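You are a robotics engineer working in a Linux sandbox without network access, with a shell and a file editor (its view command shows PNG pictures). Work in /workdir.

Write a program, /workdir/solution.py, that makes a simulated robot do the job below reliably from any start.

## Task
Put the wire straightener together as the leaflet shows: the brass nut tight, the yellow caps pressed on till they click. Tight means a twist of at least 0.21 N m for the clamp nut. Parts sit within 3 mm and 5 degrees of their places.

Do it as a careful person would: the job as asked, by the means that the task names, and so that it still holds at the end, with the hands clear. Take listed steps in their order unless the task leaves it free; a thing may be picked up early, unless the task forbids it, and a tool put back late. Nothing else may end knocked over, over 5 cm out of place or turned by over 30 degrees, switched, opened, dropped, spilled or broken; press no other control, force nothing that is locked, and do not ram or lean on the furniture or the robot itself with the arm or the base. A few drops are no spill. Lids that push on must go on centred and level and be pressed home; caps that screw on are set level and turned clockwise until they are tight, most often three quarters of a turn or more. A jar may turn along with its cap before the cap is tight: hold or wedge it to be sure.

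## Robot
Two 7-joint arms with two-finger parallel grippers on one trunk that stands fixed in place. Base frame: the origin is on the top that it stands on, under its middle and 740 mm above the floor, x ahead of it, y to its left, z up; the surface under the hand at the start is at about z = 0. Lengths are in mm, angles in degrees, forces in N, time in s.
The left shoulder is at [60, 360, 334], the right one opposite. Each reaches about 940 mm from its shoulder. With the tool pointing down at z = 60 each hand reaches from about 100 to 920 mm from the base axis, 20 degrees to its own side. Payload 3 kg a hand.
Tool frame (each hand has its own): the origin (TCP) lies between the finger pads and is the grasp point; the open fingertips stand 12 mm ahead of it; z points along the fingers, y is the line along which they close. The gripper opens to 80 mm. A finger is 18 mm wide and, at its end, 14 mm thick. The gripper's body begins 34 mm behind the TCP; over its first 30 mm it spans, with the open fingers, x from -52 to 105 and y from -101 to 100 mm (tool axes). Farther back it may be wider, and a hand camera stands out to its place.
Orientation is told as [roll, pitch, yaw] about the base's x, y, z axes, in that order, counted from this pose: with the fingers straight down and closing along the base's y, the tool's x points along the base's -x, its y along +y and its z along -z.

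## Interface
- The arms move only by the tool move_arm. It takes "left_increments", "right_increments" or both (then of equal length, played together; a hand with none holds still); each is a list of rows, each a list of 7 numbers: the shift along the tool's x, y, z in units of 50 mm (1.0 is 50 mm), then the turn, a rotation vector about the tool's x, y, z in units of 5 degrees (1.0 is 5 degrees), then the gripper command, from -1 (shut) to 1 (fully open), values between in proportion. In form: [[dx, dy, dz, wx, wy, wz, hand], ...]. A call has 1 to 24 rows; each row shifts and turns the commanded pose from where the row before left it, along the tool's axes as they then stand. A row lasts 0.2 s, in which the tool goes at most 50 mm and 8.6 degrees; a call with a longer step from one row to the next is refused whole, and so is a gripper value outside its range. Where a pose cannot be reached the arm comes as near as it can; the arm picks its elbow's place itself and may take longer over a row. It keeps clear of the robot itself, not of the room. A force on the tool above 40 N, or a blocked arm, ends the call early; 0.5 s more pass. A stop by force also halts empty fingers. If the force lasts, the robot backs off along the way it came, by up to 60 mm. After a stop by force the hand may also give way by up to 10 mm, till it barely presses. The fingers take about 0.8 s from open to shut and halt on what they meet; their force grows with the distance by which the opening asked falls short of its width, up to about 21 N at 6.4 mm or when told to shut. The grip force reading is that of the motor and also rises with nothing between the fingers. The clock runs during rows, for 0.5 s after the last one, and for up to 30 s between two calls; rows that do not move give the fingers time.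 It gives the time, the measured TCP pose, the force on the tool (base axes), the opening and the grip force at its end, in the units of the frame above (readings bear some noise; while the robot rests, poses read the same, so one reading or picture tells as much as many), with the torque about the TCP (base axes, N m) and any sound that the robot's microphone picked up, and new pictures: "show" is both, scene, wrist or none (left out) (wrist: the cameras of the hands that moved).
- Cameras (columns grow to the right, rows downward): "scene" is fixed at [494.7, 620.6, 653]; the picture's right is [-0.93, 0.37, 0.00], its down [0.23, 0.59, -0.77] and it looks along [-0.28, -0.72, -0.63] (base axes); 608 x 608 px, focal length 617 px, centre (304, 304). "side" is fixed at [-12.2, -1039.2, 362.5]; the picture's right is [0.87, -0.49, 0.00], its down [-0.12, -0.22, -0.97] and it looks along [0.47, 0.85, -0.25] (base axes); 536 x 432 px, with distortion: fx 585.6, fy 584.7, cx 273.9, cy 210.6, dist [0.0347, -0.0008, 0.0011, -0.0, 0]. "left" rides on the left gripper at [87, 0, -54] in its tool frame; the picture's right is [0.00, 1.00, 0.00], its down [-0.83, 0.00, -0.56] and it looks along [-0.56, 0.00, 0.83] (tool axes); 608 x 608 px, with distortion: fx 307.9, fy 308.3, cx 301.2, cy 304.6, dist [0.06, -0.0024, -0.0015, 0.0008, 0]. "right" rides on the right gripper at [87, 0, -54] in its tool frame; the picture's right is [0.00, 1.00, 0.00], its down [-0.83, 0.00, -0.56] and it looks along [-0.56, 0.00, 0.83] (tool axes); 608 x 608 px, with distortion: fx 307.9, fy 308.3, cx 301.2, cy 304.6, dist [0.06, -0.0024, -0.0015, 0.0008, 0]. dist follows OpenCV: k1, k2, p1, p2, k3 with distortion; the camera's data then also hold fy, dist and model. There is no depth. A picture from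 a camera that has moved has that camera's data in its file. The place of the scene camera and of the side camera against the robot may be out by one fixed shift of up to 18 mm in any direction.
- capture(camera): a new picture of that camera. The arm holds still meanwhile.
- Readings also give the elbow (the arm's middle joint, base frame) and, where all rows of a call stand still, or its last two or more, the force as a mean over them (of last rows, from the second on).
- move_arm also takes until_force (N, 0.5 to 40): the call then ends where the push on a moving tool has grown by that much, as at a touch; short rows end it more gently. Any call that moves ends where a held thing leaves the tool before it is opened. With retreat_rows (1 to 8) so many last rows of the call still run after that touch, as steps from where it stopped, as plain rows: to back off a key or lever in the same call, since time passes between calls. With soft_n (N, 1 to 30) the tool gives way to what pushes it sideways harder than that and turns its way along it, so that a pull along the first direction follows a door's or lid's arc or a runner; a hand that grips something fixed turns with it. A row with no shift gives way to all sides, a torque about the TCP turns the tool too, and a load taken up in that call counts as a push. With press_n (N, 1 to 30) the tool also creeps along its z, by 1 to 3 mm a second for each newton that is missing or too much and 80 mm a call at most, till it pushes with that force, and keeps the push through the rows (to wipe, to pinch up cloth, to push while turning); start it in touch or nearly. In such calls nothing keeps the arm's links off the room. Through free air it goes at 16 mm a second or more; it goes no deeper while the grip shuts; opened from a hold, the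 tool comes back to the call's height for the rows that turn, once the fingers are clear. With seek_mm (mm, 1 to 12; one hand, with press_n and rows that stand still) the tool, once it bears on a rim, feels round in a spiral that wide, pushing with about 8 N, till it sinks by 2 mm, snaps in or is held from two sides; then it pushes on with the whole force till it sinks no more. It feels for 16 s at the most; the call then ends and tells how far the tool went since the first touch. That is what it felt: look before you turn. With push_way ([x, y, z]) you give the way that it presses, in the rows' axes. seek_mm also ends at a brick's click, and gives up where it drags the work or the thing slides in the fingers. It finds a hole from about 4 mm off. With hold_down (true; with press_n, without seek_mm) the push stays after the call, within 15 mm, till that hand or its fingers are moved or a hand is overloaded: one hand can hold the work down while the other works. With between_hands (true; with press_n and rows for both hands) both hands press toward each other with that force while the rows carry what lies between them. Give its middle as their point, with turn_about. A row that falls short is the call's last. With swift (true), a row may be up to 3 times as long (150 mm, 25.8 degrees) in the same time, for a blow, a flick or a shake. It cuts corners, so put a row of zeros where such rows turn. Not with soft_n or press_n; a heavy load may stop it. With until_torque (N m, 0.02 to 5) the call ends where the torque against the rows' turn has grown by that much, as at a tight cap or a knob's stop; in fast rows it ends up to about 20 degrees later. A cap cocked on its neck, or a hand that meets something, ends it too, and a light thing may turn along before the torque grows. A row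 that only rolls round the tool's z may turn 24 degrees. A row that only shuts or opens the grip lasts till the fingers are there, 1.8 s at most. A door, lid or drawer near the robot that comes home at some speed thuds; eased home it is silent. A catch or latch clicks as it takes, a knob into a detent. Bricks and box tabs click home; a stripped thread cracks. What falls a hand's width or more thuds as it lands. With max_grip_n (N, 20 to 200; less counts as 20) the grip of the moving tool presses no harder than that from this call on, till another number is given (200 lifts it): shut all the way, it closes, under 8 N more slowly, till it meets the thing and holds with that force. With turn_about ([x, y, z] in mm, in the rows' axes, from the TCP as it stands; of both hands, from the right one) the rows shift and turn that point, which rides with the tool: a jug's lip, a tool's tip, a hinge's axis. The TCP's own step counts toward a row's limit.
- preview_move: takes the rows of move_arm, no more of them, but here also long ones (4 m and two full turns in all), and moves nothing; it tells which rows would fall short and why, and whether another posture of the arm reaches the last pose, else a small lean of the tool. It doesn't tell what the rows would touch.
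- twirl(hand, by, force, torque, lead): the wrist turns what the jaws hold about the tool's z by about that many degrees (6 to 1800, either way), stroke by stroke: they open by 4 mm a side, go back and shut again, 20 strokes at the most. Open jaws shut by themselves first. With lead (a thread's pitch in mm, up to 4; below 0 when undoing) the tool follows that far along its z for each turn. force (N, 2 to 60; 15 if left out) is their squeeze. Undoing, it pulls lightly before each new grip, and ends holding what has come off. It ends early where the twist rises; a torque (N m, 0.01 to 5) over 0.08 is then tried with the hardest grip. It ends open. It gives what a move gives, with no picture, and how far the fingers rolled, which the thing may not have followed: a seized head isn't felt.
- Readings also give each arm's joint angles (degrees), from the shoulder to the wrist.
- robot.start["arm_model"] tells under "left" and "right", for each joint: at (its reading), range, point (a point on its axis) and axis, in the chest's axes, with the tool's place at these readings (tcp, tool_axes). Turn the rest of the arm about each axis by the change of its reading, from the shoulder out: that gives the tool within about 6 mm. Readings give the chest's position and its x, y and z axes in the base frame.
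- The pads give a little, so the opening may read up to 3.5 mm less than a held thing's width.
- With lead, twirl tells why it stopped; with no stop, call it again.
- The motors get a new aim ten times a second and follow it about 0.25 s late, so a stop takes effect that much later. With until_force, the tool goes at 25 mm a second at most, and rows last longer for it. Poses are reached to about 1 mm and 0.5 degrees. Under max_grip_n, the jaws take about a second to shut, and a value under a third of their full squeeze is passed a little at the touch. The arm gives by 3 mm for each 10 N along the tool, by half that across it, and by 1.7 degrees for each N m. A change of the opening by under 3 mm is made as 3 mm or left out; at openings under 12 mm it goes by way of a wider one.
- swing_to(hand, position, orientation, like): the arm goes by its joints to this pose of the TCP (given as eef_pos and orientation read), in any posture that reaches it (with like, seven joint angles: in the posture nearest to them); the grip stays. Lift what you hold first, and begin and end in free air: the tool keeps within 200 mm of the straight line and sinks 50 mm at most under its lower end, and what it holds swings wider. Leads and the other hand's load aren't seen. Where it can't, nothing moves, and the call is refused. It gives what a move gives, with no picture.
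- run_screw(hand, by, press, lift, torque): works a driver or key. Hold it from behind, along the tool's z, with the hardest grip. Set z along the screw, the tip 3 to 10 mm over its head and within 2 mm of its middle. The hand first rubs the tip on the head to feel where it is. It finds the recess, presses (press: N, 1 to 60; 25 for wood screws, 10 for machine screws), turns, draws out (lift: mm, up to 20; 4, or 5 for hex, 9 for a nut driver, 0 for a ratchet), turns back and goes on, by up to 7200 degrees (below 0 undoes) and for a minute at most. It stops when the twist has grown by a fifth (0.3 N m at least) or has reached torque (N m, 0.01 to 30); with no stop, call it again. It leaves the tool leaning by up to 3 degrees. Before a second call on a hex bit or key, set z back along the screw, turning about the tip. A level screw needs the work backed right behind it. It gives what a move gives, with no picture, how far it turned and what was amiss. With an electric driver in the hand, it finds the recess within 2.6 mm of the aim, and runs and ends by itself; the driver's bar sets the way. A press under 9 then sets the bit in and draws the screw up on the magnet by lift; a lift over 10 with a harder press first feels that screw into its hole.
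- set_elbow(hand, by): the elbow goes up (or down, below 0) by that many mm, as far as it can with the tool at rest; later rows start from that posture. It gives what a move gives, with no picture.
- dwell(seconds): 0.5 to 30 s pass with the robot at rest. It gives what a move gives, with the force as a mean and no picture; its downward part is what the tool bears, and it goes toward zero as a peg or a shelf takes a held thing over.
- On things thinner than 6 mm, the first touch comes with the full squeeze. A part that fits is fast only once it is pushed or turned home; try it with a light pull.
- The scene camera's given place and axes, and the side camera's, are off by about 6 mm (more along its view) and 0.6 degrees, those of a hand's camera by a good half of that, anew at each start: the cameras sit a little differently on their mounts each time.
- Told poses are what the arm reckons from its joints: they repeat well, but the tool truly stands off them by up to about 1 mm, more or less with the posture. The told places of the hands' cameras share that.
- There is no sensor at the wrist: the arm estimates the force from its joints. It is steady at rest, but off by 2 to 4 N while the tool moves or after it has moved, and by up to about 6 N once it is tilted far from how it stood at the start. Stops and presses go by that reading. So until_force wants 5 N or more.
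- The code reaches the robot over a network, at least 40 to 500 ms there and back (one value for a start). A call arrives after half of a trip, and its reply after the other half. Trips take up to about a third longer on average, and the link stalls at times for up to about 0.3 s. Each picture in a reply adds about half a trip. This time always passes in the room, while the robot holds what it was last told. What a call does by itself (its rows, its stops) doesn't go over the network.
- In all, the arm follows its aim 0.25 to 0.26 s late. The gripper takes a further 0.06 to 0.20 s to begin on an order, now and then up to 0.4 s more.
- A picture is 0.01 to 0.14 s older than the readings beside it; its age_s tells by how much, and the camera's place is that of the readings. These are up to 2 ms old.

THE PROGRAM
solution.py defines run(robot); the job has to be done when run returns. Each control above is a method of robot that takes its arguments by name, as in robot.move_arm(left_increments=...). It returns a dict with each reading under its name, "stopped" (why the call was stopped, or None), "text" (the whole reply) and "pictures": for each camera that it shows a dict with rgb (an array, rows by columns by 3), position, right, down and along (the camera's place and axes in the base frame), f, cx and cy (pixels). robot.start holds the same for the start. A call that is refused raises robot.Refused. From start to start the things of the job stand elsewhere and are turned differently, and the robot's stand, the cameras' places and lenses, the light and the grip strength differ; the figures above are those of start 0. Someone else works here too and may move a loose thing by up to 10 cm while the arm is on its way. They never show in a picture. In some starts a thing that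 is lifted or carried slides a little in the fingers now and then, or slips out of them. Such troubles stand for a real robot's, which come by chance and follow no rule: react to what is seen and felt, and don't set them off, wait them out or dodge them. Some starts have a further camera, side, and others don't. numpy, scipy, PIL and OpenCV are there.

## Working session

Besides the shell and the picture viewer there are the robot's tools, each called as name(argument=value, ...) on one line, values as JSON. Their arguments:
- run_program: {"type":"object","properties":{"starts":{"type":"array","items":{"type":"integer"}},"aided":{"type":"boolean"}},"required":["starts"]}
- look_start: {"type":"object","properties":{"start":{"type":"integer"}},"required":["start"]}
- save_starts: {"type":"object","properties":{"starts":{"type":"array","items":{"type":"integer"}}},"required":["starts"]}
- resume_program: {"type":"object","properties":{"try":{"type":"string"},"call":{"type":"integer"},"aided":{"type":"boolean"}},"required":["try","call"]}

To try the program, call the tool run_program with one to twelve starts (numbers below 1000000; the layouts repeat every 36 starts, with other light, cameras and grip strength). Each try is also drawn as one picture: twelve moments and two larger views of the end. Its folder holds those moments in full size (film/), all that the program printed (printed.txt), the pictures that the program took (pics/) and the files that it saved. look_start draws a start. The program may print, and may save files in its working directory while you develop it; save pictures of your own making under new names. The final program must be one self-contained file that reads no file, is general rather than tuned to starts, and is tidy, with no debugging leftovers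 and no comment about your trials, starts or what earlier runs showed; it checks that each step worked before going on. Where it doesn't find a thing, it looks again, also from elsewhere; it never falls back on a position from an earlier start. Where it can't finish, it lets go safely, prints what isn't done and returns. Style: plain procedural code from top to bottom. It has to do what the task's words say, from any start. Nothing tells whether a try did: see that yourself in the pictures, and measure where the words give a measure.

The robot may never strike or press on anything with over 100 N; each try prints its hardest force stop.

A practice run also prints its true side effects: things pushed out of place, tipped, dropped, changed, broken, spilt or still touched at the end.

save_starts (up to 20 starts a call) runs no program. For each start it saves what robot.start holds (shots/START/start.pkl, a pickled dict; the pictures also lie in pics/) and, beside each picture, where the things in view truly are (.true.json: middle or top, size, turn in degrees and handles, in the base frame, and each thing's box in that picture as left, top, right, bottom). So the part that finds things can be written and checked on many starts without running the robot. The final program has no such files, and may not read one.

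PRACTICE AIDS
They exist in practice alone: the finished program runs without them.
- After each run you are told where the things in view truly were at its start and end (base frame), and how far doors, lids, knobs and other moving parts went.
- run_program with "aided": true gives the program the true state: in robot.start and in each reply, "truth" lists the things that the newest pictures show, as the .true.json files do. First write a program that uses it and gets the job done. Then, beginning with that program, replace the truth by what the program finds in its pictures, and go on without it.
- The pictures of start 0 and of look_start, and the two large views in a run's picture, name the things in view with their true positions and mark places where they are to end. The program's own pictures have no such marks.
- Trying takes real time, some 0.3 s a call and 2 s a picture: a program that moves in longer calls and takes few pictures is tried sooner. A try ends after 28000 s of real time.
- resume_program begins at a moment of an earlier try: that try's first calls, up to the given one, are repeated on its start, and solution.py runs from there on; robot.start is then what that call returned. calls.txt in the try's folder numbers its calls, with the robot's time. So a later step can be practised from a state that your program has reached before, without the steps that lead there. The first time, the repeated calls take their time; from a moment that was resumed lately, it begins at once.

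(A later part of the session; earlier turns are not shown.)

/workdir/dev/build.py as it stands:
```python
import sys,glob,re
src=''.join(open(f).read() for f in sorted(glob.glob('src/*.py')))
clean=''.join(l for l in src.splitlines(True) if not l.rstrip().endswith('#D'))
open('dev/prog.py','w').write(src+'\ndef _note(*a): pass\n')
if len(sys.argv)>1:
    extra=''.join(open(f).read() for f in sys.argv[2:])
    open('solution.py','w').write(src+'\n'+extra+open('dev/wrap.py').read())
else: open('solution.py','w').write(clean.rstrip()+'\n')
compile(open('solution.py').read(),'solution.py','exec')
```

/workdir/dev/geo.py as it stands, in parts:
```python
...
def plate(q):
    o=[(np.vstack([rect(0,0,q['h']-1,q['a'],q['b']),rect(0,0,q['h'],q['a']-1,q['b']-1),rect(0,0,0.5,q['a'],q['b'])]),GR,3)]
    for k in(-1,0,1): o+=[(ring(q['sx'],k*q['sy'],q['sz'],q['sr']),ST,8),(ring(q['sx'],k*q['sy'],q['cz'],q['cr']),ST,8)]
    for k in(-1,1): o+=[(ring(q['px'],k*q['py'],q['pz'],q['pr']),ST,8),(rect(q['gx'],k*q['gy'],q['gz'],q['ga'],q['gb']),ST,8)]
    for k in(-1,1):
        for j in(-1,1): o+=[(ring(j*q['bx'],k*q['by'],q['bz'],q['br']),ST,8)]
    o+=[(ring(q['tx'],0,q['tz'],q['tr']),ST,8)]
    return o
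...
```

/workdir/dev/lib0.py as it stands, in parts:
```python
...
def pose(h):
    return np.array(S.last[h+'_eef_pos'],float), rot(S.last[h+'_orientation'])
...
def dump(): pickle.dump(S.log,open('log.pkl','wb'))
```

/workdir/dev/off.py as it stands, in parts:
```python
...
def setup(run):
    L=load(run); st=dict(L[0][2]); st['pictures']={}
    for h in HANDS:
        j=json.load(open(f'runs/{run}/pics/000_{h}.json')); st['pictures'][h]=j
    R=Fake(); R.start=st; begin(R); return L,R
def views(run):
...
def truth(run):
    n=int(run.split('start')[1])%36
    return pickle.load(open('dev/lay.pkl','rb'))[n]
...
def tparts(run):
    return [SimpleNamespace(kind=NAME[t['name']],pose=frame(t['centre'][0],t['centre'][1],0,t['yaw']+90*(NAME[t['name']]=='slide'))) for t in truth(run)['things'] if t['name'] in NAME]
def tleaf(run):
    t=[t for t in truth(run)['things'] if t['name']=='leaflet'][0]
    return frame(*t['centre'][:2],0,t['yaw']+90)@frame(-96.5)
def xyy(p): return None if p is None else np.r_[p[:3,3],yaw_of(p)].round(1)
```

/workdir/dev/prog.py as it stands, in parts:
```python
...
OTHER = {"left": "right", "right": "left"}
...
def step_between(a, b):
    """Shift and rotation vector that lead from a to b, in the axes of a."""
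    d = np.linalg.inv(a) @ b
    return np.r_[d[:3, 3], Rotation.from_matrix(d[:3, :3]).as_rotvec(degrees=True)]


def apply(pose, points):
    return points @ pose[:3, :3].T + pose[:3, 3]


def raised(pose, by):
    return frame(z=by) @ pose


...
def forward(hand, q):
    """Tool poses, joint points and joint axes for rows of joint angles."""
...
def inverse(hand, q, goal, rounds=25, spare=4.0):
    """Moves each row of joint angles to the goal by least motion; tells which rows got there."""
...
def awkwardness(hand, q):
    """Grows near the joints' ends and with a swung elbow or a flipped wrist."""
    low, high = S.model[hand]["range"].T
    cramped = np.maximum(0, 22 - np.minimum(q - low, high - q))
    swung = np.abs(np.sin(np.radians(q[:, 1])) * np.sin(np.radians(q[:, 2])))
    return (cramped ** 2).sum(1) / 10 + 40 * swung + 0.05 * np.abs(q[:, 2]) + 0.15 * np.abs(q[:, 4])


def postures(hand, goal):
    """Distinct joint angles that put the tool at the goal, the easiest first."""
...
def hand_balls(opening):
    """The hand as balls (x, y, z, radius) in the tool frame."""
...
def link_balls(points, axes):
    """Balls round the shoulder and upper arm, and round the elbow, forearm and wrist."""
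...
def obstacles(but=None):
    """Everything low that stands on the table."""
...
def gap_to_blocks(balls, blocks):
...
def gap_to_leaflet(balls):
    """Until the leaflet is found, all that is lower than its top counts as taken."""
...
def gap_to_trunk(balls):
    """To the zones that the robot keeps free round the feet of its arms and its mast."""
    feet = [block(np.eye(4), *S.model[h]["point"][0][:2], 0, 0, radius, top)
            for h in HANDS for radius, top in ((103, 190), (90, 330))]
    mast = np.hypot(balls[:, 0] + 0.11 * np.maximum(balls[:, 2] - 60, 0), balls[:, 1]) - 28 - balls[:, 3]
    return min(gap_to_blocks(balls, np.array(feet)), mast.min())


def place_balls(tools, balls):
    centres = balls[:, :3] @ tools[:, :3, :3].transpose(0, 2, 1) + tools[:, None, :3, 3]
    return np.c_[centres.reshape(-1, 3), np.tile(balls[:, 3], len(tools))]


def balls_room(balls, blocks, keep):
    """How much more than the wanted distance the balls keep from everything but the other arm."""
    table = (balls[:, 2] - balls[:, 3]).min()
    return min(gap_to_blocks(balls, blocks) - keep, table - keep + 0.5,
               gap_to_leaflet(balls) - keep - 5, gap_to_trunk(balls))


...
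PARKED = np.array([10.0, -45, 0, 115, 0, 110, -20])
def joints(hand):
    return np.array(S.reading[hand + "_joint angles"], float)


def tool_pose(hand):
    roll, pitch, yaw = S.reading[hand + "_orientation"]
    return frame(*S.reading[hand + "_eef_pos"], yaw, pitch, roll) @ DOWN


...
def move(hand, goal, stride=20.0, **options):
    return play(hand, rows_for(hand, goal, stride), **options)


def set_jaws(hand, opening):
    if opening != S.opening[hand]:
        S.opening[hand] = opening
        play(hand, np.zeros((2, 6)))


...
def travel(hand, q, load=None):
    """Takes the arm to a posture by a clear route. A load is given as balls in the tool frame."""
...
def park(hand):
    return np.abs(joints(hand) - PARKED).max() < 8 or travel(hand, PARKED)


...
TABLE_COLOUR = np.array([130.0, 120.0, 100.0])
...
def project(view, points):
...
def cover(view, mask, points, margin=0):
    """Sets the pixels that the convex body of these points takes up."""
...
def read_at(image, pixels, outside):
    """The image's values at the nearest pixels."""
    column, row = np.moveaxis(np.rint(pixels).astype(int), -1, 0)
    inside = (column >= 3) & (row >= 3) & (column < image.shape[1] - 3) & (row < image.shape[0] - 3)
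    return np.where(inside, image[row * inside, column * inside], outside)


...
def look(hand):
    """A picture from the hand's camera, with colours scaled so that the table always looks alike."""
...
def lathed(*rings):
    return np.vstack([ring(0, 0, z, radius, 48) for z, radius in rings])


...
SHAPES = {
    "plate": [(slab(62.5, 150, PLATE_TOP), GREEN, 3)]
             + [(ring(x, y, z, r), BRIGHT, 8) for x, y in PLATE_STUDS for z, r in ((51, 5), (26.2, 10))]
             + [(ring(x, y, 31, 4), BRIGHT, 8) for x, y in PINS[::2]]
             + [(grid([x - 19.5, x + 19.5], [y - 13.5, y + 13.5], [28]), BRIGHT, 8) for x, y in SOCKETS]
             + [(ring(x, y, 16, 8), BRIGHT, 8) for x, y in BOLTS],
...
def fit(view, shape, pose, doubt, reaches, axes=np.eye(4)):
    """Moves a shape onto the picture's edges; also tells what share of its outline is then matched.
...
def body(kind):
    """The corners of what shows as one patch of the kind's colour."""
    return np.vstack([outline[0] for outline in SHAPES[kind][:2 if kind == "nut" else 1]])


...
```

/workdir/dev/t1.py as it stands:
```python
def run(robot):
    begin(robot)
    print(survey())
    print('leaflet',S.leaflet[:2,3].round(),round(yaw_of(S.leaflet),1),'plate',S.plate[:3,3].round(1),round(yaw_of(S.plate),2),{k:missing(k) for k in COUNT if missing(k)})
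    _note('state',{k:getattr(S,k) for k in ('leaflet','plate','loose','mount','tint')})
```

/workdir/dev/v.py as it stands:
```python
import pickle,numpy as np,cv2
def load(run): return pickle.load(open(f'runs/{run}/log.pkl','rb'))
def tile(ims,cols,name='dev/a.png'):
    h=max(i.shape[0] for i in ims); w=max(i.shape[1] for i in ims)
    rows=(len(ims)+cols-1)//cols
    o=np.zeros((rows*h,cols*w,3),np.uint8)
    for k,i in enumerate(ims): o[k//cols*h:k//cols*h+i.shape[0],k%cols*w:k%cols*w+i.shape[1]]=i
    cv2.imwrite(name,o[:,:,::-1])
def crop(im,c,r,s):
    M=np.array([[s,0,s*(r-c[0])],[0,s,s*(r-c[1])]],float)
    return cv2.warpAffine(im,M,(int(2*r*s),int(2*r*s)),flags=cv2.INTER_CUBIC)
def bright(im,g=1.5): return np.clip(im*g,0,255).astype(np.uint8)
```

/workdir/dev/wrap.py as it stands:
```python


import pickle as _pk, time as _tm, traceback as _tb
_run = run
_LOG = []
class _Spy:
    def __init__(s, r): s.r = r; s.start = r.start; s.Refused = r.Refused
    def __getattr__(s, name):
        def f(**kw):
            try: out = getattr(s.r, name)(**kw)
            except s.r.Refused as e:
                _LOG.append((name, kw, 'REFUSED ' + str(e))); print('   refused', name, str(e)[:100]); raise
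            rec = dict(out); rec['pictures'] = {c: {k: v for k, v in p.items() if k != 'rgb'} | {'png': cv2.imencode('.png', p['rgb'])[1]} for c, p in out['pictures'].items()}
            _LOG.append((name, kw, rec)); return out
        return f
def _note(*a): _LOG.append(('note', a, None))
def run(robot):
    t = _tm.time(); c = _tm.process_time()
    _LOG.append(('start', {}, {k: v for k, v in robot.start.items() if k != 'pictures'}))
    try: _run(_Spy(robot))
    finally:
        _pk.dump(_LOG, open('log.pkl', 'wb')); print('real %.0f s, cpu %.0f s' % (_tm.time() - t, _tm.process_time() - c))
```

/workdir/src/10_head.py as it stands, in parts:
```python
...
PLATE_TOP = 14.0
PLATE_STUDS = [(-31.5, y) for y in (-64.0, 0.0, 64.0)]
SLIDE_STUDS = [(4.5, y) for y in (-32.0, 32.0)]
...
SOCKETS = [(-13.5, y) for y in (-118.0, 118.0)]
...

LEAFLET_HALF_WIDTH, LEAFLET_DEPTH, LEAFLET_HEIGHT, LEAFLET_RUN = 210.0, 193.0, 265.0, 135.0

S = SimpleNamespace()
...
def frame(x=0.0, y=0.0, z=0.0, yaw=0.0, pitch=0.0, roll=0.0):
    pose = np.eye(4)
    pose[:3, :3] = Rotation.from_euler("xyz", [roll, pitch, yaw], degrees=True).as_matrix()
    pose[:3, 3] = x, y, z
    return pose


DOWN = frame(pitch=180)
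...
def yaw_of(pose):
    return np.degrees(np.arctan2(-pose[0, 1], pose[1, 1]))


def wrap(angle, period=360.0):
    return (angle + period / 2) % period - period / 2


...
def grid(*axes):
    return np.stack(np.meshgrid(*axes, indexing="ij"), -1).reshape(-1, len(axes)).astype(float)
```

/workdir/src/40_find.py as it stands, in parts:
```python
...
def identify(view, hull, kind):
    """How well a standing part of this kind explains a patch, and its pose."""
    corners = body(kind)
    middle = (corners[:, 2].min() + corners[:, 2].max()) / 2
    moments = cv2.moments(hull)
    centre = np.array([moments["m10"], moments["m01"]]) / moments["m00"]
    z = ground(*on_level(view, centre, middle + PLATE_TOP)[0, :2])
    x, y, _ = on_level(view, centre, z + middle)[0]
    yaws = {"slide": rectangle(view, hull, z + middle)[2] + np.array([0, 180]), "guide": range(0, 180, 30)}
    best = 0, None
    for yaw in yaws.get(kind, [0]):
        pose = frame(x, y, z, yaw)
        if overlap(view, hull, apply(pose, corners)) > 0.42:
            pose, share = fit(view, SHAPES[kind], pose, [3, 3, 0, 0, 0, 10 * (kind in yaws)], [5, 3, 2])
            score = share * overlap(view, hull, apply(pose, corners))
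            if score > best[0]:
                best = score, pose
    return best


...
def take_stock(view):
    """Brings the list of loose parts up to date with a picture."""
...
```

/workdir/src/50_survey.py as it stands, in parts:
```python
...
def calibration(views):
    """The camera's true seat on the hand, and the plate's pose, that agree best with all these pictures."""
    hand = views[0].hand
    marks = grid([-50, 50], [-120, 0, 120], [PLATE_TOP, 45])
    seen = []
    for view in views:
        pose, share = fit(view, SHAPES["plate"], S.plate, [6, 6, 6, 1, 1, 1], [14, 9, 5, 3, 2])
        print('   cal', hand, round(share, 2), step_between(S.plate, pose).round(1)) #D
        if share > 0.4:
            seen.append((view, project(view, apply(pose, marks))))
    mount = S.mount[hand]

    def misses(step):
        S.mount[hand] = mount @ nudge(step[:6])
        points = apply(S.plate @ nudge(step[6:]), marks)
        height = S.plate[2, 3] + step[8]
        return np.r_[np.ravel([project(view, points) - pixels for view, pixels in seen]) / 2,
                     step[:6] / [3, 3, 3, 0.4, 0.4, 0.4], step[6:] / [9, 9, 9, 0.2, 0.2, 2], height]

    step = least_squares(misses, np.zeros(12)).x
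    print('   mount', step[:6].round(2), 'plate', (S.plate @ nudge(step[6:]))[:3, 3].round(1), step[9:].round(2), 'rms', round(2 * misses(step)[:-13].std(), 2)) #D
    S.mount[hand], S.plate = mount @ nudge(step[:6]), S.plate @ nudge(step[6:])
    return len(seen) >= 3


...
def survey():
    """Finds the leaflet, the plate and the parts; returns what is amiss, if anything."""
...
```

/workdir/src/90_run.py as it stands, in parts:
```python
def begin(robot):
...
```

```bash
cd /workdir
cat > src/60_plan.py <<'E'


# ---------------------------------------------------------------- planning

CARRY_HEIGHT = 78.0
GRIP_HEIGHT = {"slide": 14.5, "nut": 31.0, "roller": 14.0, "cap": 16.5, "guide": 30.0}
ROUND = {"nut": 31.0, "roller": 40.0, "cap": 22.0}
RELAY_COST = 150.0


def turns_of(kind):
    """The turns about its upright axis after which a part looks the same."""
    return range(0, 360, 15) if kind in ROUND else {"guide": (0, 180), "slide": (0,)}[kind]


def grips_of(kind, lean=0):
    """Ways to hold a part: the tool's pose in the part's frame, and the width between the fingers."""
    if kind == "slide":
        sides = [(y, yaw, 58.0) for y in (-21, 21) for yaw in (-90, 90)]
    else:
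        sides = [(0, 90, 16.0), (0, 0, 28.0)] if kind == "guide" else [(0, 0, ROUND[kind])]
    tips = max(GRIP_HEIGHT[kind] - 6, 2 + 6 * np.cos(np.radians(lean)) + 9 * np.sin(np.radians(lean)))
    return [SimpleNamespace(pose=frame(0, y, tips, yaw, -lean) @ frame(z=6) @ DOWN, width=across, lean=lean)
            for y, yaw, across in sides]


def hand_room(tools, opening, blocks):
    balls = place_balls(tools, hand_balls(opening))
    return min(gap_to_blocks(balls, blocks), gap_to_leaflet(balls) - 6, gap_to_trunk(balls) + 2)


def follow(hand, q, tools):
    """The postures in which the tool passes these poses, as far as it gets."""
    path = []
    for tool in tools:
        q, there = inverse(hand, q, tool, rounds=8)
        if not there[0]:
            break
        path.append(q[0])
    return np.array(path)


def best_way(hand, kind, pose, grip, gaps, but=None):
    """The easiest straight way down to a grip on a part at this pose, with the jaws wider by one of the gaps."""
    x, y = pose[:2, 3] - S.model[hand]["point"][0][:2]
    if np.hypot(x, y) > 830:
        return None
    blocks = obstacles(but)
    heights = np.linspace(0, CARRY_HEIGHT - pose[2, 3], 7) / np.cos(np.radians(grip.lean))
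    options = []
    for turn in turns_of(kind):
        tool = pose @ frame(yaw=turn) @ grip.pose
        line = np.array([tool @ frame(z=-h) for h in heights])
        for gap in gaps:
            room = hand_room(line, grip.width + gap, blocks)
            if room > 1.5:
                wrist = wrap(yaw_of(tool) - np.degrees(np.arctan2(y, x)))
                cost = 3 * (gaps[0] - gap) + 60 / min(room, 12) + abs(wrist) / 20
                options.append(SimpleNamespace(cost=cost, turn=turn, line=line, opening=grip.width + gap))
                break
    ways = []
    for way in sorted(options, key=lambda option: option.cost):
        for q in postures(hand, way.line[0])[:3]:
            path = follow(hand, q, way.line)
            if len(path) >= 6:
                links = link_balls(*forward(hand, path)[1:])[1].reshape(-1, 4)
                if balls_room(links, blocks, 10) >= 0:
                    way.q, way.cost = path[-1], way.cost + awkwardness(hand, path).max()
                    ways.append(way)
                    break
        if len(ways) == 3:
            break
    return min(ways, key=lambda w: w.cost, default=None)


def way_to_take(hand, part, grip):
    widest = min(24, 80 - grip.width)
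    return best_way(hand, part.kind, part.pose, grip, (widest, 14, 8), part)


def way_to_put(hand, kind, pose, grip, but=None):
    return best_way(hand, kind, pose, grip, (6,), but)


def plans_for(parts, endings):
    """Ways to take one of the parts with a hand and a grip with which it can be fitted."""
    plans = []
    for hand, grip, put in endings:
        for part in parts:
            take = way_to_take(hand, part, grip)
            if take:
                cost = take.cost + put.cost + 10 * (np.abs(joints(hand) - PARKED).max() < 8)
                plans.append(SimpleNamespace(cost=cost, hand=hand, part=part, grip=grip, take=take, put=put, spot=None))
    return plans


def free_spots(part):
    """Places on the table with much room round them, the most central first."""
    blocks = obstacles(part)
    reach = 65 if part.kind == "slide" else 22
    spots = []
    for x, y in grid(np.arange(140, 520, 20), np.arange(-420, 421, 20)):
        ball = np.array([[x, y, 0, reach]])
        room = min(gap_to_blocks(ball, blocks), gap_to_leaflet(ball) - 30, gap_to_trunk(ball) - 60)
        if room > 8:
            spots.append((np.hypot(x - 330, y) / 12 - min(room, 30), x, y))
    return [(x, y) for _, x, y in sorted(spots)]


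def relay_for(parts, endings):
    """A way to move one of the parts to a free place from which it can be fitted."""
    for lean in (0, 14, 22, 29, 35):
        takes = [(way_to_take(hand, part, grip), hand, part, grip)
                 for part in parts for hand in HANDS for grip in grips_of(part.kind, lean)]
        for take, hand, part, grip in sorted((t for t in takes if t[0]), key=lambda t: t[0].cost):
            for x, y in free_spots(part)[:40:4]:
                for yaw in [0] if part.kind in ROUND else (0, 90, 180, -90):
                    spot = frame(x, y, 0, yaw)
                    put = way_to_put(hand, part.kind, spot, grip, part)
                    if put and put.cost < 90 and can_go_on(part, spot, endings):
                        return SimpleNamespace(cost=take.cost + put.cost + RELAY_COST, hand=hand, part=part, grip=grip,
                                               take=take, put=put, spot=spot)
    return None


def can_go_on(part, spot, endings):
    pose, part.pose = part.pose, spot
    possible = any(plan.cost < RELAY_COST for plan in plans_for([part], endings))
    part.pose = pose
    return possible


def make_plan(kind, seat):
    """Which part to take with which hand, and where to bring it: to its seat or first to a free place."""
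    parts = [part for part in S.loose if part.kind == kind]
    endings = [(hand, grip, way_to_put(hand, kind, S.plate @ seat, grip)) for hand in HANDS for grip in grips_of(kind)]
    endings = [ending for ending in endings if ending[2]]
    plans = plans_for(parts, endings)
    if min((plan.cost for plan in plans), default=np.inf) > RELAY_COST + 40:
        plans += filter(None, [relay_for(parts, endings)])
    return min(plans, key=lambda plan: plan.cost, default=None)
E
python3 - <<'E'
s=open('/workdir/src/10_head.py').read()
s=s.replace('''LEAFLET_HALF_WIDTH, ''','''# The leaflet's steps: each part's seat in the plate's frame as x, y, z and yaw.
STEPS = ([("slide", (21.5, 0.0, PLATE_TOP, 0.0)), ("nut", (37.5, 0.0, 26.4, 0.0))]
         + [("roller", (x, y, 28.0, 0.0)) for x, y in PLATE_STUDS + SLIDE_STUDS]
         + [("cap", (x, y, 44.0, 0.0)) for x, y in PLATE_STUDS + SLIDE_STUDS]
         + [("guide", (x, y, PLATE_TOP, 90.0)) for x, y in SOCKETS])

LEAFLET_HALF_WIDTH, ''',1)
open('/workdir/src/10_head.py','w').write(s)
E
python3 dev/build.py dbg dev/t1.py; cat > dev/plan_all.py <<'E'
import sys; sys.path.insert(0,'dev')
from off import *
def layout(n):
    L,R=setup('013_start0'); run='x_start%d'%n
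    S.reading=dict(S.reading)
    for h in HANDS: S.reading[h+'_joint angles']=list(PARKED)
    x,y,_=truth(run)['plate']; S.plate=frame(round((x-17)/50)*50+22.4,round(y/50)*50,0); S.leaflet=tleaf(run); S.loose=tparts(run)
if __name__=='__main__':
  for n in map(int,sys.argv[1:]):
    layout(n); out=[]; t=time.time()
    for kind,seat in STEPS:
        seat=frame(*seat); txt=kind[0]
        for k in range(3):
            p=make_plan(kind,seat)
            if p is None:
                txt+=' NONE'+str([xyy(q.pose)[[0,1,3]].tolist() for q in S.loose if q.kind==kind]); break
            txt+=p.hand[0].upper()+'%d'%p.take.cost+('f' if abs(p.take.q[4])>80 else '')+'/%d'%p.put.cost+('f' if abs(p.put.q[4])>80 else '')+('^%d'%p.grip.lean if p.grip.lean else '')
            if p.spot is None:
                S.loose=[q for q in S.loose if q is not p.part]; p.part.pose=S.plate@seat; S.fitted.append(p.part); break
            p.part.pose=p.spot; txt+='>'
        out.append(txt)
    print(n,xyy(S.plate)[:2].round(),' '.join(out),'%.0fs'%(time.time()-t),flush=True)
E
export OMP_NUM_THREADS=1; (python3 dev/plan_all.py $(seq 0 17) > /tmp/p1.txt 2>&1 &  python3 dev/plan_all.py $(seq 18 35) > /tmp/p2.txt 2>&1; wait); cat /tmp/p1.txt /tmp/p2.txt
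```

```text
Still running in the background as job /tmp/bash_jobs.1000/faccca4e9a37 (pid 2251).
```

```bash
cat /tmp/p1.txt /tmp/p2.txt
```

```text
0 [ 322. -100.] sR88/21^14>R6/28 nR5/9 rL5/7 rL7/11 rR5/10 rL11/20 rR21/5^14>R5/21 cL5/13 cL6/13 cL8/13 cR76f/29 cR83f/17 gL6/16 gR6/17 31s
1 [372.  50.] sL12/26 nL5/7 rR6/5 rL26/10 rR29/8 rR53/19 r NONE[[405.0, 39.0, -94.0]] cR5/13 cL5/13 cR5/13 cL6/15 c NONE[[418.0, -90.0, 7.0]] gR6/17 gL104f/32 35s
2 [322.  50.] sL37/27 nL5/6 rR5/5 rR5/11 rR7/7 rL7/19 rL74f/23 cL5/13 cR5/13 cR15/13 cL5/15 cL11/10^14>R6/14 gL10/17 gR89/16 31s
3 [322. 100.] sL10/28 nR13/6 rR5/5 rR6/11 rL74f/59 r NONE[[356.0, 41.0, 49.0], [394.0, 152.0, 41.0]] r NONE[[356.0, 41.0, 49.0], [394.0, 152.0, 41.0]] cL5/15 cR16/13 cR26/13 cL5/11 cL12/5^14>R20/8 gR5/16 gR33/18 53s
4 [ 322. -150.] sL6/25 nR5/17 rL5/7 rL5/11 rL9/5 rR5/51 rR9/31 cL6/13 cL6/13 cL6/13 cL12/14 cR5/27 gL5/18 gR5/18 26s
5 [322.  50.] sR8/25 nL7/6 rR5/5 rR5/11 rR12/7 rL6/19 rL59/23 cL5/13 cR9/13 cL5/36 cL7/15 cR29/14 gR6/22 gR9/16 33s
6 [272. 100.] sL36/36 nL5/19 rR7/5 rL23/54 rL59f/68f rL73f/30 rL116f/66 cR5/13 cR5/13 cR7/13 cR7/13 cL39/6^14>R41/14 gL6/18 gR15/15 40s
7 [322.  50.] sL21/27 nR5/6 rR5/5 rR6/11 rL15/28 rL63f/19 rR13/37f^14>L5/23 cL5/13 cR5/13 cR10/13 cL5/15 cR10/14 gL6/16 gR29/18 31s
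8 [322. -50.] sL8/25 nR12/6 rL5/7 rL7/11 rR5/8 rR5/23 rL70f/19 cL5/13 cR5/17 cL10/13 cL25/14 cR72/15 gL10/18 gR5/17 27s
9 [322.  50.] sL6/26 nL10/6 rR6/5 rR7/11 rR9/7 rR48/19 rR36/14^14>R6/20 cL5/13 cR6/13 cR6/13 cL5/15 cR15/14 gL5/16 gR7/16 31s
10 [322. -50.] sR12/26 nR64/6 rL6/7 rR5/14 rR5/8 rR5/23 rR29/19 cL6/13 cL6/13 cR5/13 cL6/14 cR79f/15 gL7/16 gR5/16 21s
11 [322. 150.] sL13/36 nR5/5 rR6/5 rL5/58 rL5/68f rL64f/31 rR38/32f^22>R7/20 cR5/13 cR6/13 cR6/13 cR12/13 cR43/31^14>R7/14 gR7/16 gR15/37^14>R9/16 28s
12 [272. 100.] sL8/36 nR5/5 rR5/5 rR7/11 rL70f/68f rR15/32f^14>L5/30 rR21/32f^22>R20/20 cR7/13 cR7/13 cR25/13 cL5/26 cL23/6^14>R5/14 gR13/20 gL64/95f 36s
13 [272. 100.] sR18/25 nR16/5 rR5/5 rR21/11 rL61/68f rR44/28f^22>R5/20 rR24/32f^29>R5/20 cR5/13 cR5/13 cR7/13 cR10/13 cL5/60 gR7/19 gL96f/95f 40s
14 [322.  50.] sL6/26 nR5/6 rR5/5 rR5/11 rR7/7 rL7/19 rL60f/23 cL5/13 cR5/13 cR7/13 cL8/15 cR43/14 gR6/22 gR8/16 32s
15 [372.  50.] sL23/26 nL5/6 rR5/5 rR7/10 rL13/13 r NONE[[407.0, 47.0, -153.0], [445.0, 135.0, 14.0]] r NONE[[407.0, 47.0, -153.0], [445.0, 135.0, 14.0]] cL5/13 cL5/13 cR6/13 cL6/9 cR30/9 gR5/17 gR22/33^29>R10/17 44s
16 [322. -50.] sR68/26 nR5/6 rL6/7 rR5/14 rR7/8 rL30/20 rR27/19 cL5/13 cL5/13 cR5/13 cL8/14 cL18/47f^22>L10/13 gL7/16 gR12/16 23s
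17 [322.  50.] sL57/26 nL27/18^29>R5/6 rR5/5 rR5/11 rR5/7 rL5/19 rR8/20 cL5/13 cL5/17 cL5/36 cR70f/13 cL84/17 gL6/16 gR6/18 25s
18 [ 322. -100.] sR76/28 nL5/6 rL5/7 rL6/11 rR5/10 rR5/35 rR12/21 cL5/13 cL6/13 cL6/13 cL8/14 cL10/13 gL5/16 gR5/16 31s
19 [322.  50.] s NONE[[347.0, -139.0, 89.0]] nR5/5 rR5/5 rR6/5 rR8/5 rL68/11 rL79f/16 cL5/13 cR9/13 cL5/36 cL5/15 cL5/17 gR5/22 gR20/18 21s
20 [322. -50.] sL25/25 nL5/6 rL5/7 rR5/14 rR6/8 rL10/20 rR7/19 cL5/13 cL7/13 cR19/13 cR69f/17 c NONE[[398.0, -125.0, 128.0]] gL5/18 gR6/16 26s
21 [322. 150.] sR5/25 nR5/5 rR6/5 rR6/11 rR7/7 rL80f/31 rL93/51 cR6/13 cR6/13 cR11/13 cR17/13 cL5/45 gR7/16 gL8/100f 32s
22 [272.   0.] sL12/25 nL5/6 rL7/7 rR5/12 rR5/7 rL81f/20 rR36/11^14>R5/20 cL5/13 cL5/14 cR6/13 cL5/14 cL6/16 gL6/18 gR25/35^22>R7/16 32s
23 [322. -50.] sR5/26 nL5/6 rL7/7 rR5/14 rR9/8 rR20/23 rL19/39^14>L10/19 cL5/13 cL5/13 cL5/13 cL6/14 c NONE[[248.0, -47.0, 37.0]] gL7/16 gR5/16 38s
24 [322. -50.] sR8/26 nR85f/6 rL5/7 rL6/11 rL7/5 rR5/23 rR5/19 cL5/13 cL5/13 cR5/13 cL6/14 cR62/15 gL5/18 gR34/16 30s
25 [322. -50.] sL5/25 nL5/6 rL6/7 rL7/11 rR5/8 rR5/23 rL9/19 cL5/13 cL5/13 cL5/13 cL7/14 c NONE[[295.0, -211.0, -118.0]] gL32/18 gR6/16 33s
26 [322. -50.] sR75/27 nL5/6 rL13/7 rR5/14 rR5/8 rR5/23 rR5/19 cL5/13 cL5/13 cR5/13 cL5/14 cL9/13 gL12/16 gL14/22 26s
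27 [322. -50.] sL9/25 nL5/6 rL5/7 rL5/11 rR5/8 rR5/23 rL60f/19 cL5/13 cL5/13 cL6/13 cL6/14 cL8/13 gL19/18 gR24/16 24s
28 [322. -50.] sL36/25 nL17/7^22>L5/6 rL9/7 rR5/14 rR5/8 rR5/23 rR28/19 cL5/13 cL5/13 cR5/13 cL7/14 cR72f/15 gL5/18 gR8/16 29s
29 [272. 200.] sR11/25 nR53/5 rR5/5 rL76/77f rL79f/81f rL83f/82f rR41/26f^22>R5/20 cR5/13 cR6/13 cR7/14 cR10/13 cR10/14 gL69/39 gL86f/106f 25s
30 [ 272. -100.] sL7/25 nL6/5 rL5/7 rL43/11 rR5/16 rR5/66 rR5/30 cL5/13 cL6/13 cL6/13 cL6/14 cL15/13 gL7/15 gL15/19 26s
31 [322.  50.] sL7/26 nR8/6 rR5/5 rR5/11 rR7/7 rL5/19 rL68f/23 cL5/13 cR5/13 cR5/13 cL5/15 cL15/17 gR6/22 gR22/18 26s
32 [222. -50.] sL6/25 nL6/5 rL5/7 rL6/11 rR5/9 rR5/50 rR27/19^22>L5/20 cL5/13 cL22/13 cL36/22 cR66f/43 cR68f/20 gL47/18 gR5/15 28s
33 [322.  50.] s NONE[[466.0, -143.0, -169.0]] nL5/5 rL5/5 rR6/5 rR8/5 rR28/12 rL62f/16 cL5/13 cR5/13 cL5/36 cL6/15 cL5/17 gR7/22 gL20/68 26s
34 [322. -50.] s NONE[[418.0, -159.0, -2.0]] nL5/5 rL5/5 rL7/5 rR5/5 rR22/16 rL64/12 cL5/13 cR5/17 cR6/13 cR12/17 cR40/15 gR6/68 gR6/16 25s
35 [322.  50.] sL9/26 nR5/6 rR5/5 rR5/11 rR21/7 rL5/19 rR28/20 cL5/13 cL5/17 cL5/36 cL5/15 cL16/43^14>R10/14 gL6/16 gR5/16 28s
```

```bash
cd /workdir; python3 - <<'E'
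import re
s=open('dev/plan_all.py').read()
s=s.replace("S.plate=frame(round((x-17)/50)*50+22.4,round(y/50)*50,0); S.leaflet=tleaf(run); S.loose=tparts(run)","""S.leaflet=tleaf(run); S.loose=tparts(run)
    def ok(X,Y): return all(max(abs(p.pose[0,3]-X)-62.5,abs(p.pose[1,3]-Y)-150)>12 for p in S.loose)
    c=sorted((np.hypot(X-x,Y-y),X,Y) for X in (222.4,272.4,322.4) for Y in range(-200,251,50) if ok(X,Y))
    S.plate=frame(*c[0][1:]); return c[0][0]""")
open('dev/plan_all.py','w').write(s)
E
cat > /tmp/a.py <<'E'
import sys; sys.path.insert(0,'dev')
from plan_all import *
for n in range(36):
    d=layout(n); print(n,xyy(S.plate)[:2].round(),round(d),end=' | ')
E
python3 /tmp/a.py
```

```text
0 [ 322. -100.] 17 | 1 [322.  50.] 32 | 2 [322.  50.] 16 | 3 [272. 100.] 26 | 4 [ 322. -150.] 19 | 5 [322.  50.] 17 | 6 [272. 100.] 3 | 7 [322.  50.] 22 | 8 [322. -50.] 7 | Traceback (most recent call last):
  File "/tmp/a.py", line 4, in <module>
    d=layout(n); print(n,xyy(S.plate)[:2].round(),round(d),end=' | ')
  File "/workdir/dev/plan_all.py", line 10, in layout
    S.plate=frame(*c[0][1:]); return c[0][0]
                   ~^^^
IndexError: list index out of range
```

```bash
cd /workdir; cat > /tmp/a.py <<'E'
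import sys; sys.path.insert(0,'dev')
from off import *
L,R=setup('013_start0'); lay=pickle.load(open('dev/lay.pkl','rb'))
for n in range(36):
    p=pickle.load(open(f'shots/{n}/start.pkl','rb'))['pictures']['scene']; run='x_start%d'%n
    C=np.eye(4); C[:3,:3]=Rotation.from_matrix(np.array([p[k] for k in('right','down','along')]).T).as_matrix(); C[:3,3]=p['position']
    S.mount['scene']=np.eye(4)
    v=SimpleNamespace(hand='scene',tool=C,rgb=p['rgb'].astype('f4'),focal=np.array([p['f'],p['f']]),centre=np.array([p['cx'],p['cy']])-.5,dist=np.zeros(5),hidden=np.zeros((608,608),np.uint8))
    t=np.median(read_at(v.rgb[...,0],project(v,grid(range(150,450,10),range(-400,400,10),[0])),100)); 
    sp=np.rint(project(v,grid(range(150,450,10),range(-400,300,10),[0]))).astype(int).clip(0,607)
    v.rgb=cv2.GaussianBlur(v.rgb*np.float32(TABLE_COLOUR/np.median(v.rgb[sp[:,1],sp[:,0]],0)),(0,0),.7)
    T=tparts(run); shape=[(apply(q.pose,c),col,l) for q in T for c,col,l in SHAPES[q.kind][:1]]
    best=max((fit(v,shape,frame(x,y),[10,10,10,.5,.5,.5],[8,5,3,2]) for x in(-16,0,16) for y in (-20,0,20)),key=lambda f:f[1])
    x,y,_=lay[n]['plate']
    pl=max((fit(v,SHAPES['plate'],best[0]@frame(x+a,y+b),[10,10,0,0,0,1],[8,5,3,2]) for a in(-16,0,16) for b in (-20,0,20)),key=lambda f:f[1])
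    P=np.linalg.inv(best[0])@pl[0]; lay[n]['true']=P[:2,3]; print(n,P[:2,3].round(),round(best[1],1),round(pl[1],1),end=' | ')
pickle.dump(lay,open('dev/lay.pkl','wb'))
E
python3 /tmp/a.py
```

```text
0 [ 322. -101.] 1.0 0.8 | 1 [322.  50.] 0.9 0.8 | 2 [322.  50.] 0.9 0.7 | 3 [272. 101.] 0.9 0.6 | 4 [ 322. -150.] 0.9 0.7 | 5 [322.  50.] 0.9 0.8 | 6 [273. 100.] 0.8 0.7 | 7 [322.  50.] 0.9 0.7 | 8 [322. -50.] 0.9 0.8 | 9 [322.  50.] 0.9 0.8 | 10 [322. -50.] 0.9 0.7 | 11 [322. 150.] 0.9 0.7 | 12 [272. 100.] 0.8 0.8 | 13 [272. 100.] 0.9 0.8 | 14 [322.  50.] 0.9 0.8 | 15 [322.  49.] 0.9 0.8 | 16 [323. -50.] 0.8 0.6 | 17 [322.  50.] 0.9 0.8 | 18 [ 323. -100.] 0.9 0.7 | 19 [322.  50.] 0.9 0.8 | 20 [322. -50.] 1.0 0.6 | 21 [323. 149.] 1.0 0.8 | 22 [272.  -1.] 0.9 0.8 | 23 [321. -50.] 0.9 0.7 | 24 [322. -50.] 0.9 0.6 | 25 [323. -49.] 1.0 0.7 | 26 [322. -50.] 0.9 0.8 | 27 [323. -50.] 0.9 0.7 | 28 [322. -51.] 0.9 0.8 | 29 [272. 200.] 0.9 0.7 | 30 [ 272. -101.] 0.8 0.8 | 31 [322.  49.] 0.9 0.6 | 32 [222. -51.] 0.8 0.7 | 33 [322.  51.] 0.9 0.8 | 34 [323. -51.] 0.9 0.7 | 35 [322.  50.] 1.0 0.8 | 
```

```bash
cd /workdir; python3 - <<'E'
s=open('dev/plan_all.py').read()
i=s.index("    def ok(X,Y)"); j=s.index("if __name__")
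s=s[:i]+"    S.plate=frame(*truth(run)['true'])\n"+s[j:]
open('dev/plan_all.py','w').write(s)
E
cat > /tmp/a.py <<'E'
import sys; sys.path.insert(0,'dev')
from plan_all import *
for n in range(36):
    layout(n); out=[]
    for p in S.loose:
        c=apply(p.pose,body(p.kind) if p.kind!='roller' else lathed((0,20))); l=np.abs(apply(np.linalg.inv(S.plate),c)[:,:2])-[62.5,150]
        d=l.max(1).min()
        if d<12: out.append('%s %.0f'%(p.kind,d))
    if out: print(n,out,[ (t['name'],t['centre'],t['tilt']) for t in truth('x_start%d'%n)['things'] if t['foot_top_z'][0]>1])
E
python3 /tmp/a.py
```

```text
1 ['roller 1'] []
3 ['roller 1', 'roller 5', 'nut 0'] []
4 ['cap 9'] []
5 ['roller 11'] []
6 ['guide 6'] []
9 ['roller 0', 'roller 11', 'nut -4', 'cap 7'] []
12 ['cap 8'] []
15 ['roller 2'] []
16 ['guide 1'] []
17 ['cap 3'] []
18 ['cap 7'] []
19 ['slide 9', 'roller 9'] []
20 ['cap 3'] []
23 ['roller -1', 'cap -1'] []
25 ['cap 1'] []
26 ['guide 2', 'cap 7'] []
27 ['slide 12'] []
28 ['slide -0'] []
29 ['roller 1'] []
30 ['guide 8', 'cap 1'] []
31 ['slide 7'] []
32 ['guide 0', 'cap 1'] []
33 ['guide 9'] []
34 ['slide 6'] []
```

```bash
cd /workdir; python3 - <<'E'
s=open('src/60_plan.py').read()
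i=s.index('def grips_of'); j=s.index('def hand_room')
s=s[:i]+'''def grips_of(kind, lean=0, rough=False):
    """Ways to hold a part: the tool's pose in the part's frame, and the width between the fingers.

    Rough ways do for moving a part out of a tight place, but not for fitting it.
    """
    if kind == "slide":
        sides = [(-17, 0, 28, yaw, 74) for yaw in (0, 180)]
        if rough:
            sides += [(-17, y, 28, yaw, 10) for y in (-32, 32) for yaw in range(0, 360, 30)]
    elif kind == "guide":
        sides = [(0, 0, 30, 90, 16), (0, 0, 30, 0, 28)]
        if rough:
            sides += [(0, 0, 30, yaw, 27) for yaw in (65, 115)]
    else:
        sides = [(0, 0, {"nut": 31, "roller": 14, "cap": 16.5}[kind], 0, ROUND[kind])]
    dip = 6 * np.cos(np.radians(lean)) + 9 * np.sin(np.radians(lean)) - 12
    floor = 14.5 if kind == "slide" else 2
    return [SimpleNamespace(pose=frame(x, y, max(z - 6, floor + 12 + dip), yaw, -lean) @ frame(z=6) @ DOWN,
                            width=float(across), lean=lean) for x, y, z, yaw, across in sides]


'''+s[j:]
s=s.replace('GRIP_HEIGHT = {"slide": 14.5, "nut": 31.0, "roller": 14.0, "cap": 16.5, "guide": 30.0}\n','')
s=s.replace('''    widest = min(24, 80 - grip.width)
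    return best_way(hand, part.kind, part.pose, grip, (widest, 14, 8), part)''','''    gaps = [gap for gap in (24, 14, 8) if grip.width + gap <= 80] or [80 - grip.width]
    return best_way(hand, part.kind, part.pose, grip, gaps, part)''')
s=s.replace("grips_of(part.kind, lean)]","grips_of(part.kind, lean, True)]")
open('src/60_plan.py','w').write(s)
E
python3 dev/build.py dbg dev/t1.py; sed -i 's/for kind,seat in STEPS:/for kind,seat in [s for s in STEPS if s[0] in KINDS]:/; s/^def layout/import os\nKINDS=os.environ.get("KINDS","slide nut roller cap guide")\ndef layout/' dev/plan_all.py
export OMP_NUM_THREADS=1; (python3 dev/plan_all.py 1 3 9 15 19 20 > /tmp/p1.txt 2>&1 &  python3 dev/plan_all.py 23 25 28 33 34 32 > /tmp/p2.txt 2>&1; wait); cat /tmp/p1.txt /tmp/p2.txt; KINDS=slide python3 dev/plan_all.py $(seq 0 35) | cut -d']' -f2 | tr '\n' ' '
```

```text
1 [322.  50.] sL8/8 nL5/6 rR5/5 rR9/11 rR29/7 rL26/19 rR53/20 cL5/13 cR5/13 cR5/13 cL8/15 cR10/14 gR6/22 gL104f/68 33s
3 [272. 101.] sL6/30 nR9/5 rR5/5 rR8/11 rR8/7 rR17/20 rL74f/66 cL5/22 cR16/13 cR26/13 cL5/26 cL12/6^14>R5/14 gR8/18 gR33/18 33s
9 [322.  50.] sL7/8 nL10/6 rR6/5 rR7/11 rR9/7 rR48/19 rR36/14^14>R6/20 cL5/13 cR6/13 cR6/13 cL5/15 cR15/14 gL5/16 gR7/16 27s
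15 [322.  49.] sL10/8 nL5/6 rR6/5 rR7/11 rR8/7 rR8/19 rL13/23 cL5/13 cR8/13 cR18/13 cL6/15 cR30/14 gR5/22 gR22/46^14>R13/16 26s
19 [322.  50.] sL6/12 nR5/6 rR5/5 rR6/11 rR8/7 rL68/19 rL79f/23 cL5/13 cR9/13 cL5/36 cL5/15 cL5/17 gR5/22 gR20/18 18s
20 [322. -50.] sL5/7 nL5/6 rL5/7 rR5/15 rR6/8 rL10/20 rR6/19 cL5/13 cL7/13 cR19/13 cR69f/17 c NONE[[398.0, -125.0, 128.0]] gL5/18 gR6/16 23s
23 [321. -50.] sR8/12 nL5/6 rL7/7 rR5/15 rR9/8 rR20/24 rL19/39^14>L10/19 cL5/13 cL5/13 cL5/13 cL6/14 c NONE[[248.0, -47.0, 37.0]] gL7/16 gR5/16 33s
25 [323. -49.] sL8/7 nL5/6 rL6/7 rL7/11 rR5/8 rR5/23 rL9/19 cL5/13 cL5/13 cL5/13 cL7/14 cL39/13 gL32/18 gR6/16 26s
28 [322. -51.] sL5/11 nL17/7^22>L5/6 rL9/7 rR5/15 rR5/8 rR5/24 rR28/19 cL5/13 cL5/13 cR5/13 cL7/14 cR72f/15 gL5/18 gR8/16 23s
33 [322.  51.] sR5/11 nL5/6 rR5/5 rR6/11 rR8/7 rR28/19 rL62f/24 cL5/13 cR5/13 cL5/36 cL6/15 cL5/18 gR7/22 gL20/68 23s
34 [323. -51.] sL11/7 nL5/6 rL5/7 rL7/11 rR5/8 rR22/23 rL64/19 cL5/13 cR5/17 cR6/13 cR12/17 cR40/15 gR6/68 gR6/16 23s
32 [222. -50.] sL7/10 nL6/5 rL5/7 rL6/11 rR5/9 rR5/50 rR27/19^22>L5/20 cL5/13 cL22/13 cL36/22 cR66f/44 cR68f/20 gL47/18 gR5/15 22s
 sL7/11 0s  sL8/8 0s  sR87f/7 0s  sL6/30 0s  sL7/8 0s  sR7/11>L7/8 2s  sL10/30 0s  sL9/12 0s  sL6/7 0s  sL7/8 0s  sR5/12 0s  sL8/29 0s  sL6/34 0s  sR19/10 0s  sL7/8 0s  sL10/8 0s  sR82/12 0s  sR6/7 0s  sR50/20 0s  sL6/12 0s  sL5/7 0s  sR12/8 0s  sL7/7 0s  sR8/12 0s  sR8/8 0s  sL8/7 0s  sR78/12 0s  sL5/7 0s  sL5/11 0s  sR5/10 0s  sL5/10>L8/8 3s  sL7/12 0s  sL7/10 0s  sR5/11 0s  sL11/7 0s  sL5/8 0s 
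```

```bash
cd /workdir; python3 - <<'E'
import pickle
L=pickle.load(open('runs/013_start3/log.pkl','rb'))
print(sum(1 for l in L if l[0] not in('note','start')), sum(1 for l in L if isinstance(l[2],str)))
E
head -3 runs/013_start3/calls.txt; tail -2 runs/013_start3/calls.txt; grep -n -i refus runs/013_start3/calls.txt
python3 - <<'E'
s=open('/workdir/src/60_plan.py').read()
s=s.replace('''        sides = [(0, 0, {"nut": 31, "roller": 14, "cap": 16.5}[kind], 0, ROUND[kind])]
''','''        z = {"nut": 31, "roller": 14, "cap": 16.5}[kind]
        sides = [(x, 0, z, 0, ROUND[kind]) for x in ((0, -4, 4) if rough else (0,))]
''')
open('/workdir/src/60_plan.py','w').write(s)
s=open('/workdir/src/40_find.py').read()
s=s.replace("yaws.get(kind, [0])","yaws.get(kind, [yaw_of(S.plate)])")
open('/workdir/src/40_find.py','w').write(s)
s=open('/workdir/dev/wrap.py').read()
s=s.replace("def run(robot):","""def _mark(label):
    n = sum(1 for l in _LOG if l[0] not in ('note', 'start'))
    _note('state', label, n, _pk.dumps({k: ({**v, 'pictures': {}} if k == 'reading' else v) for k, v in vars(S).items() if k != 'robot'}))
def _restore(robot):
    import base64, zlib
    vars(S).update(_pk.loads(zlib.decompress(base64.b64decode(_STATE)))); S.robot = robot
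def run(robot):""")
open('/workdir/dev/wrap.py','w').write(s)
s=open('/workdir/dev/build.py').read()
s=s.replace("def _note(*a): pass\\n","def _note(*a): pass\\ndef _mark(*a): pass\\n")
open('/workdir/dev/build.py','w').write(s)
E
cat > dev/resume.py <<'E'
import sys,pickle,base64,zlib,subprocess
run,label=sys.argv[1:3]
L=pickle.load(open(f'runs/{run}/log.pkl','rb'))
M=[l[1] for l in L if l[0]=='note' and l[1][0]=='state']
m=[m for m in M if m[1]==label]
if not m: print([(m[1],m[2]) for m in M]); sys.exit()
m=m[0]
open('/tmp/state.py','w').write('_STATE=%r\n'%base64.b64encode(zlib.compress(m[3])))
subprocess.run(['python3','dev/build.py','dbg','/tmp/state.py',*sys.argv[3:]]); print('call',m[2])
E
cat > src/70_handle.py <<'E'


# ---------------------------------------------------------------- taking and putting down

def relocate(view, part):
    """Measures a loose part anew; tells whether it is still about where it was."""
    before = part.pose
    take_stock(view)
    turn = 0 if part.kind in ROUND else 3
    pose, share = fit(view, SHAPES[part.kind], before, [3, 3, 1, 0, 0, turn], [12, 7, 4, 2])
    print('    relocate', part.kind, round(share, 2), step_between(before, pose).round(1)) #D
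    if share > 0.55 and any(p is part for p in S.loose):
        part.pose = pose
        return True
    return False


def load_of(part):
    """A held part as balls in the tool frame."""
    if part.kind == "slide":
        balls = grid([-23, 0, 23], np.linspace(-50, 50, 6), [7], [8])
    else:
        balls = grid([-10, 0, 10], [-10, 0, 10], [8], [10 if part.kind == "roller" else 8])
    return np.c_[apply(np.linalg.inv(part.grip), balls[:, :3]), balls[:, 3]]


def take(plan):
    """Picks the plan's part up; tells whether it is in the hand."""
    hand, part, way = plan.hand, plan.part, plan.take
    park(OTHER[hand])
    set_jaws(hand, way.opening)
    if not travel(hand, way.q):
        return False
    hover = tool_pose(hand)
    for back, options in ((28, {}), (0, {"until_force": 12})):
        found = relocate(look(hand), part)
        grip = frame(yaw=way.turn) @ plan.grip.pose
        if not found or move(hand, part.pose @ grip @ frame(z=-back), 15, **options):
            move(hand, hover)
            return False
    set_jaws(hand, 0)
    print('    grip', width(hand), S.reading[hand + '_grip_force']) #D
    if not -5 < width(hand) - plan.grip.width < 2:
        set_jaws(hand, way.opening)
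        move(hand, hover)
        return False
    S.loose = [p for p in S.loose if p is not part]
    S.held = [part]
    part.grip, part.width = grip, width(hand)
    move(hand, hover)
    return True


def in_hand(view, part):
    """Measures how a held part sits in the fingers, and hides it in the picture; tells how well it matched."""
    pose = view.tool @ np.linalg.inv(part.grip)
    pose, share = fit(view, SHAPES[part.kind], pose, [2, 0.5, 1, 0.3, 1.5, 1.0 * (part.kind == "slide")], [12, 7, 4, 2], part.grip)
    print('    in hand', round(share, 2), step_between(np.linalg.inv(part.grip), np.linalg.inv(view.tool) @ pose).round(2)) #D
    part.grip = np.linalg.inv(pose) @ view.tool
    cover(view, view.hidden, apply(pose, body(part.kind) if part.kind != "roller" else lathed((0, 20), (16, 20))), 4)
    return share


def plate_in(view):
    """The plate's pose as this picture shows it, with the parts that are on it."""
    into_plate = np.linalg.inv(S.plate)
    shape = SHAPES["plate"] + [(apply(into_plate @ part.pose, corners), colour, least)
                               for part in S.fitted for corners, colour, least in SHAPES[part.kind]]
    pose, share = fit(view, shape, S.plate, [1.5, 1.5, 1, 0.2, 0.2, 0.3], [6, 3, 2])
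    print('    plate', round(share, 2), step_between(S.plate, pose).round(2)) #D
    return pose
E
cat > dev/t2.py <<'E'
def run(robot):
    begin(robot); np.set_printoptions(suppress=True)
    print(survey()); _mark('surveyed')
    kind,seat=STEPS[0]; seat=frame(*seat)
    for i in range(3):
        plan=make_plan(kind,seat); print(plan.hand,plan.cost,plan.spot is None)
        if take(plan): break
    hand,part=plan.hand,plan.part
    print(travel(hand,plan.put.q,load_of(part)))
    for up in (30,):
        v=look(hand); in_hand(v,part); P=plate_in(v)
        move(hand,raised(P@seat@part.grip,up),10)
    v=look(hand); in_hand(v,part); P=plate_in(v); S.goal=P@seat@part.grip; S.hand=hand
    _mark('above')
E
sed -i "s/^\(.*print('   cal'.*\)$//; s/^\(.*print('   mount'.*\)$/    print('   mount', hand, step[:6].round(1), 'rms', round(2 * misses(step)[:-13].std(), 2)) #D/" src/50_survey.py; python3 - <<'E'
s=open('/workdir/src/50_survey.py').read().replace("[14, 9, 5, 3, 2])\n\n","[14, 9, 5, 3, 2])\n"); open('/workdir/src/50_survey.py','w').write(s)
E
python3 dev/build.py dbg dev/t2.py
```

```text
94 1
1 1.4 s move_arm
2 2.5 s move_arm
3 4.2 s swing_to
92 141.7 s swing_to
93 142.0 s capture
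```

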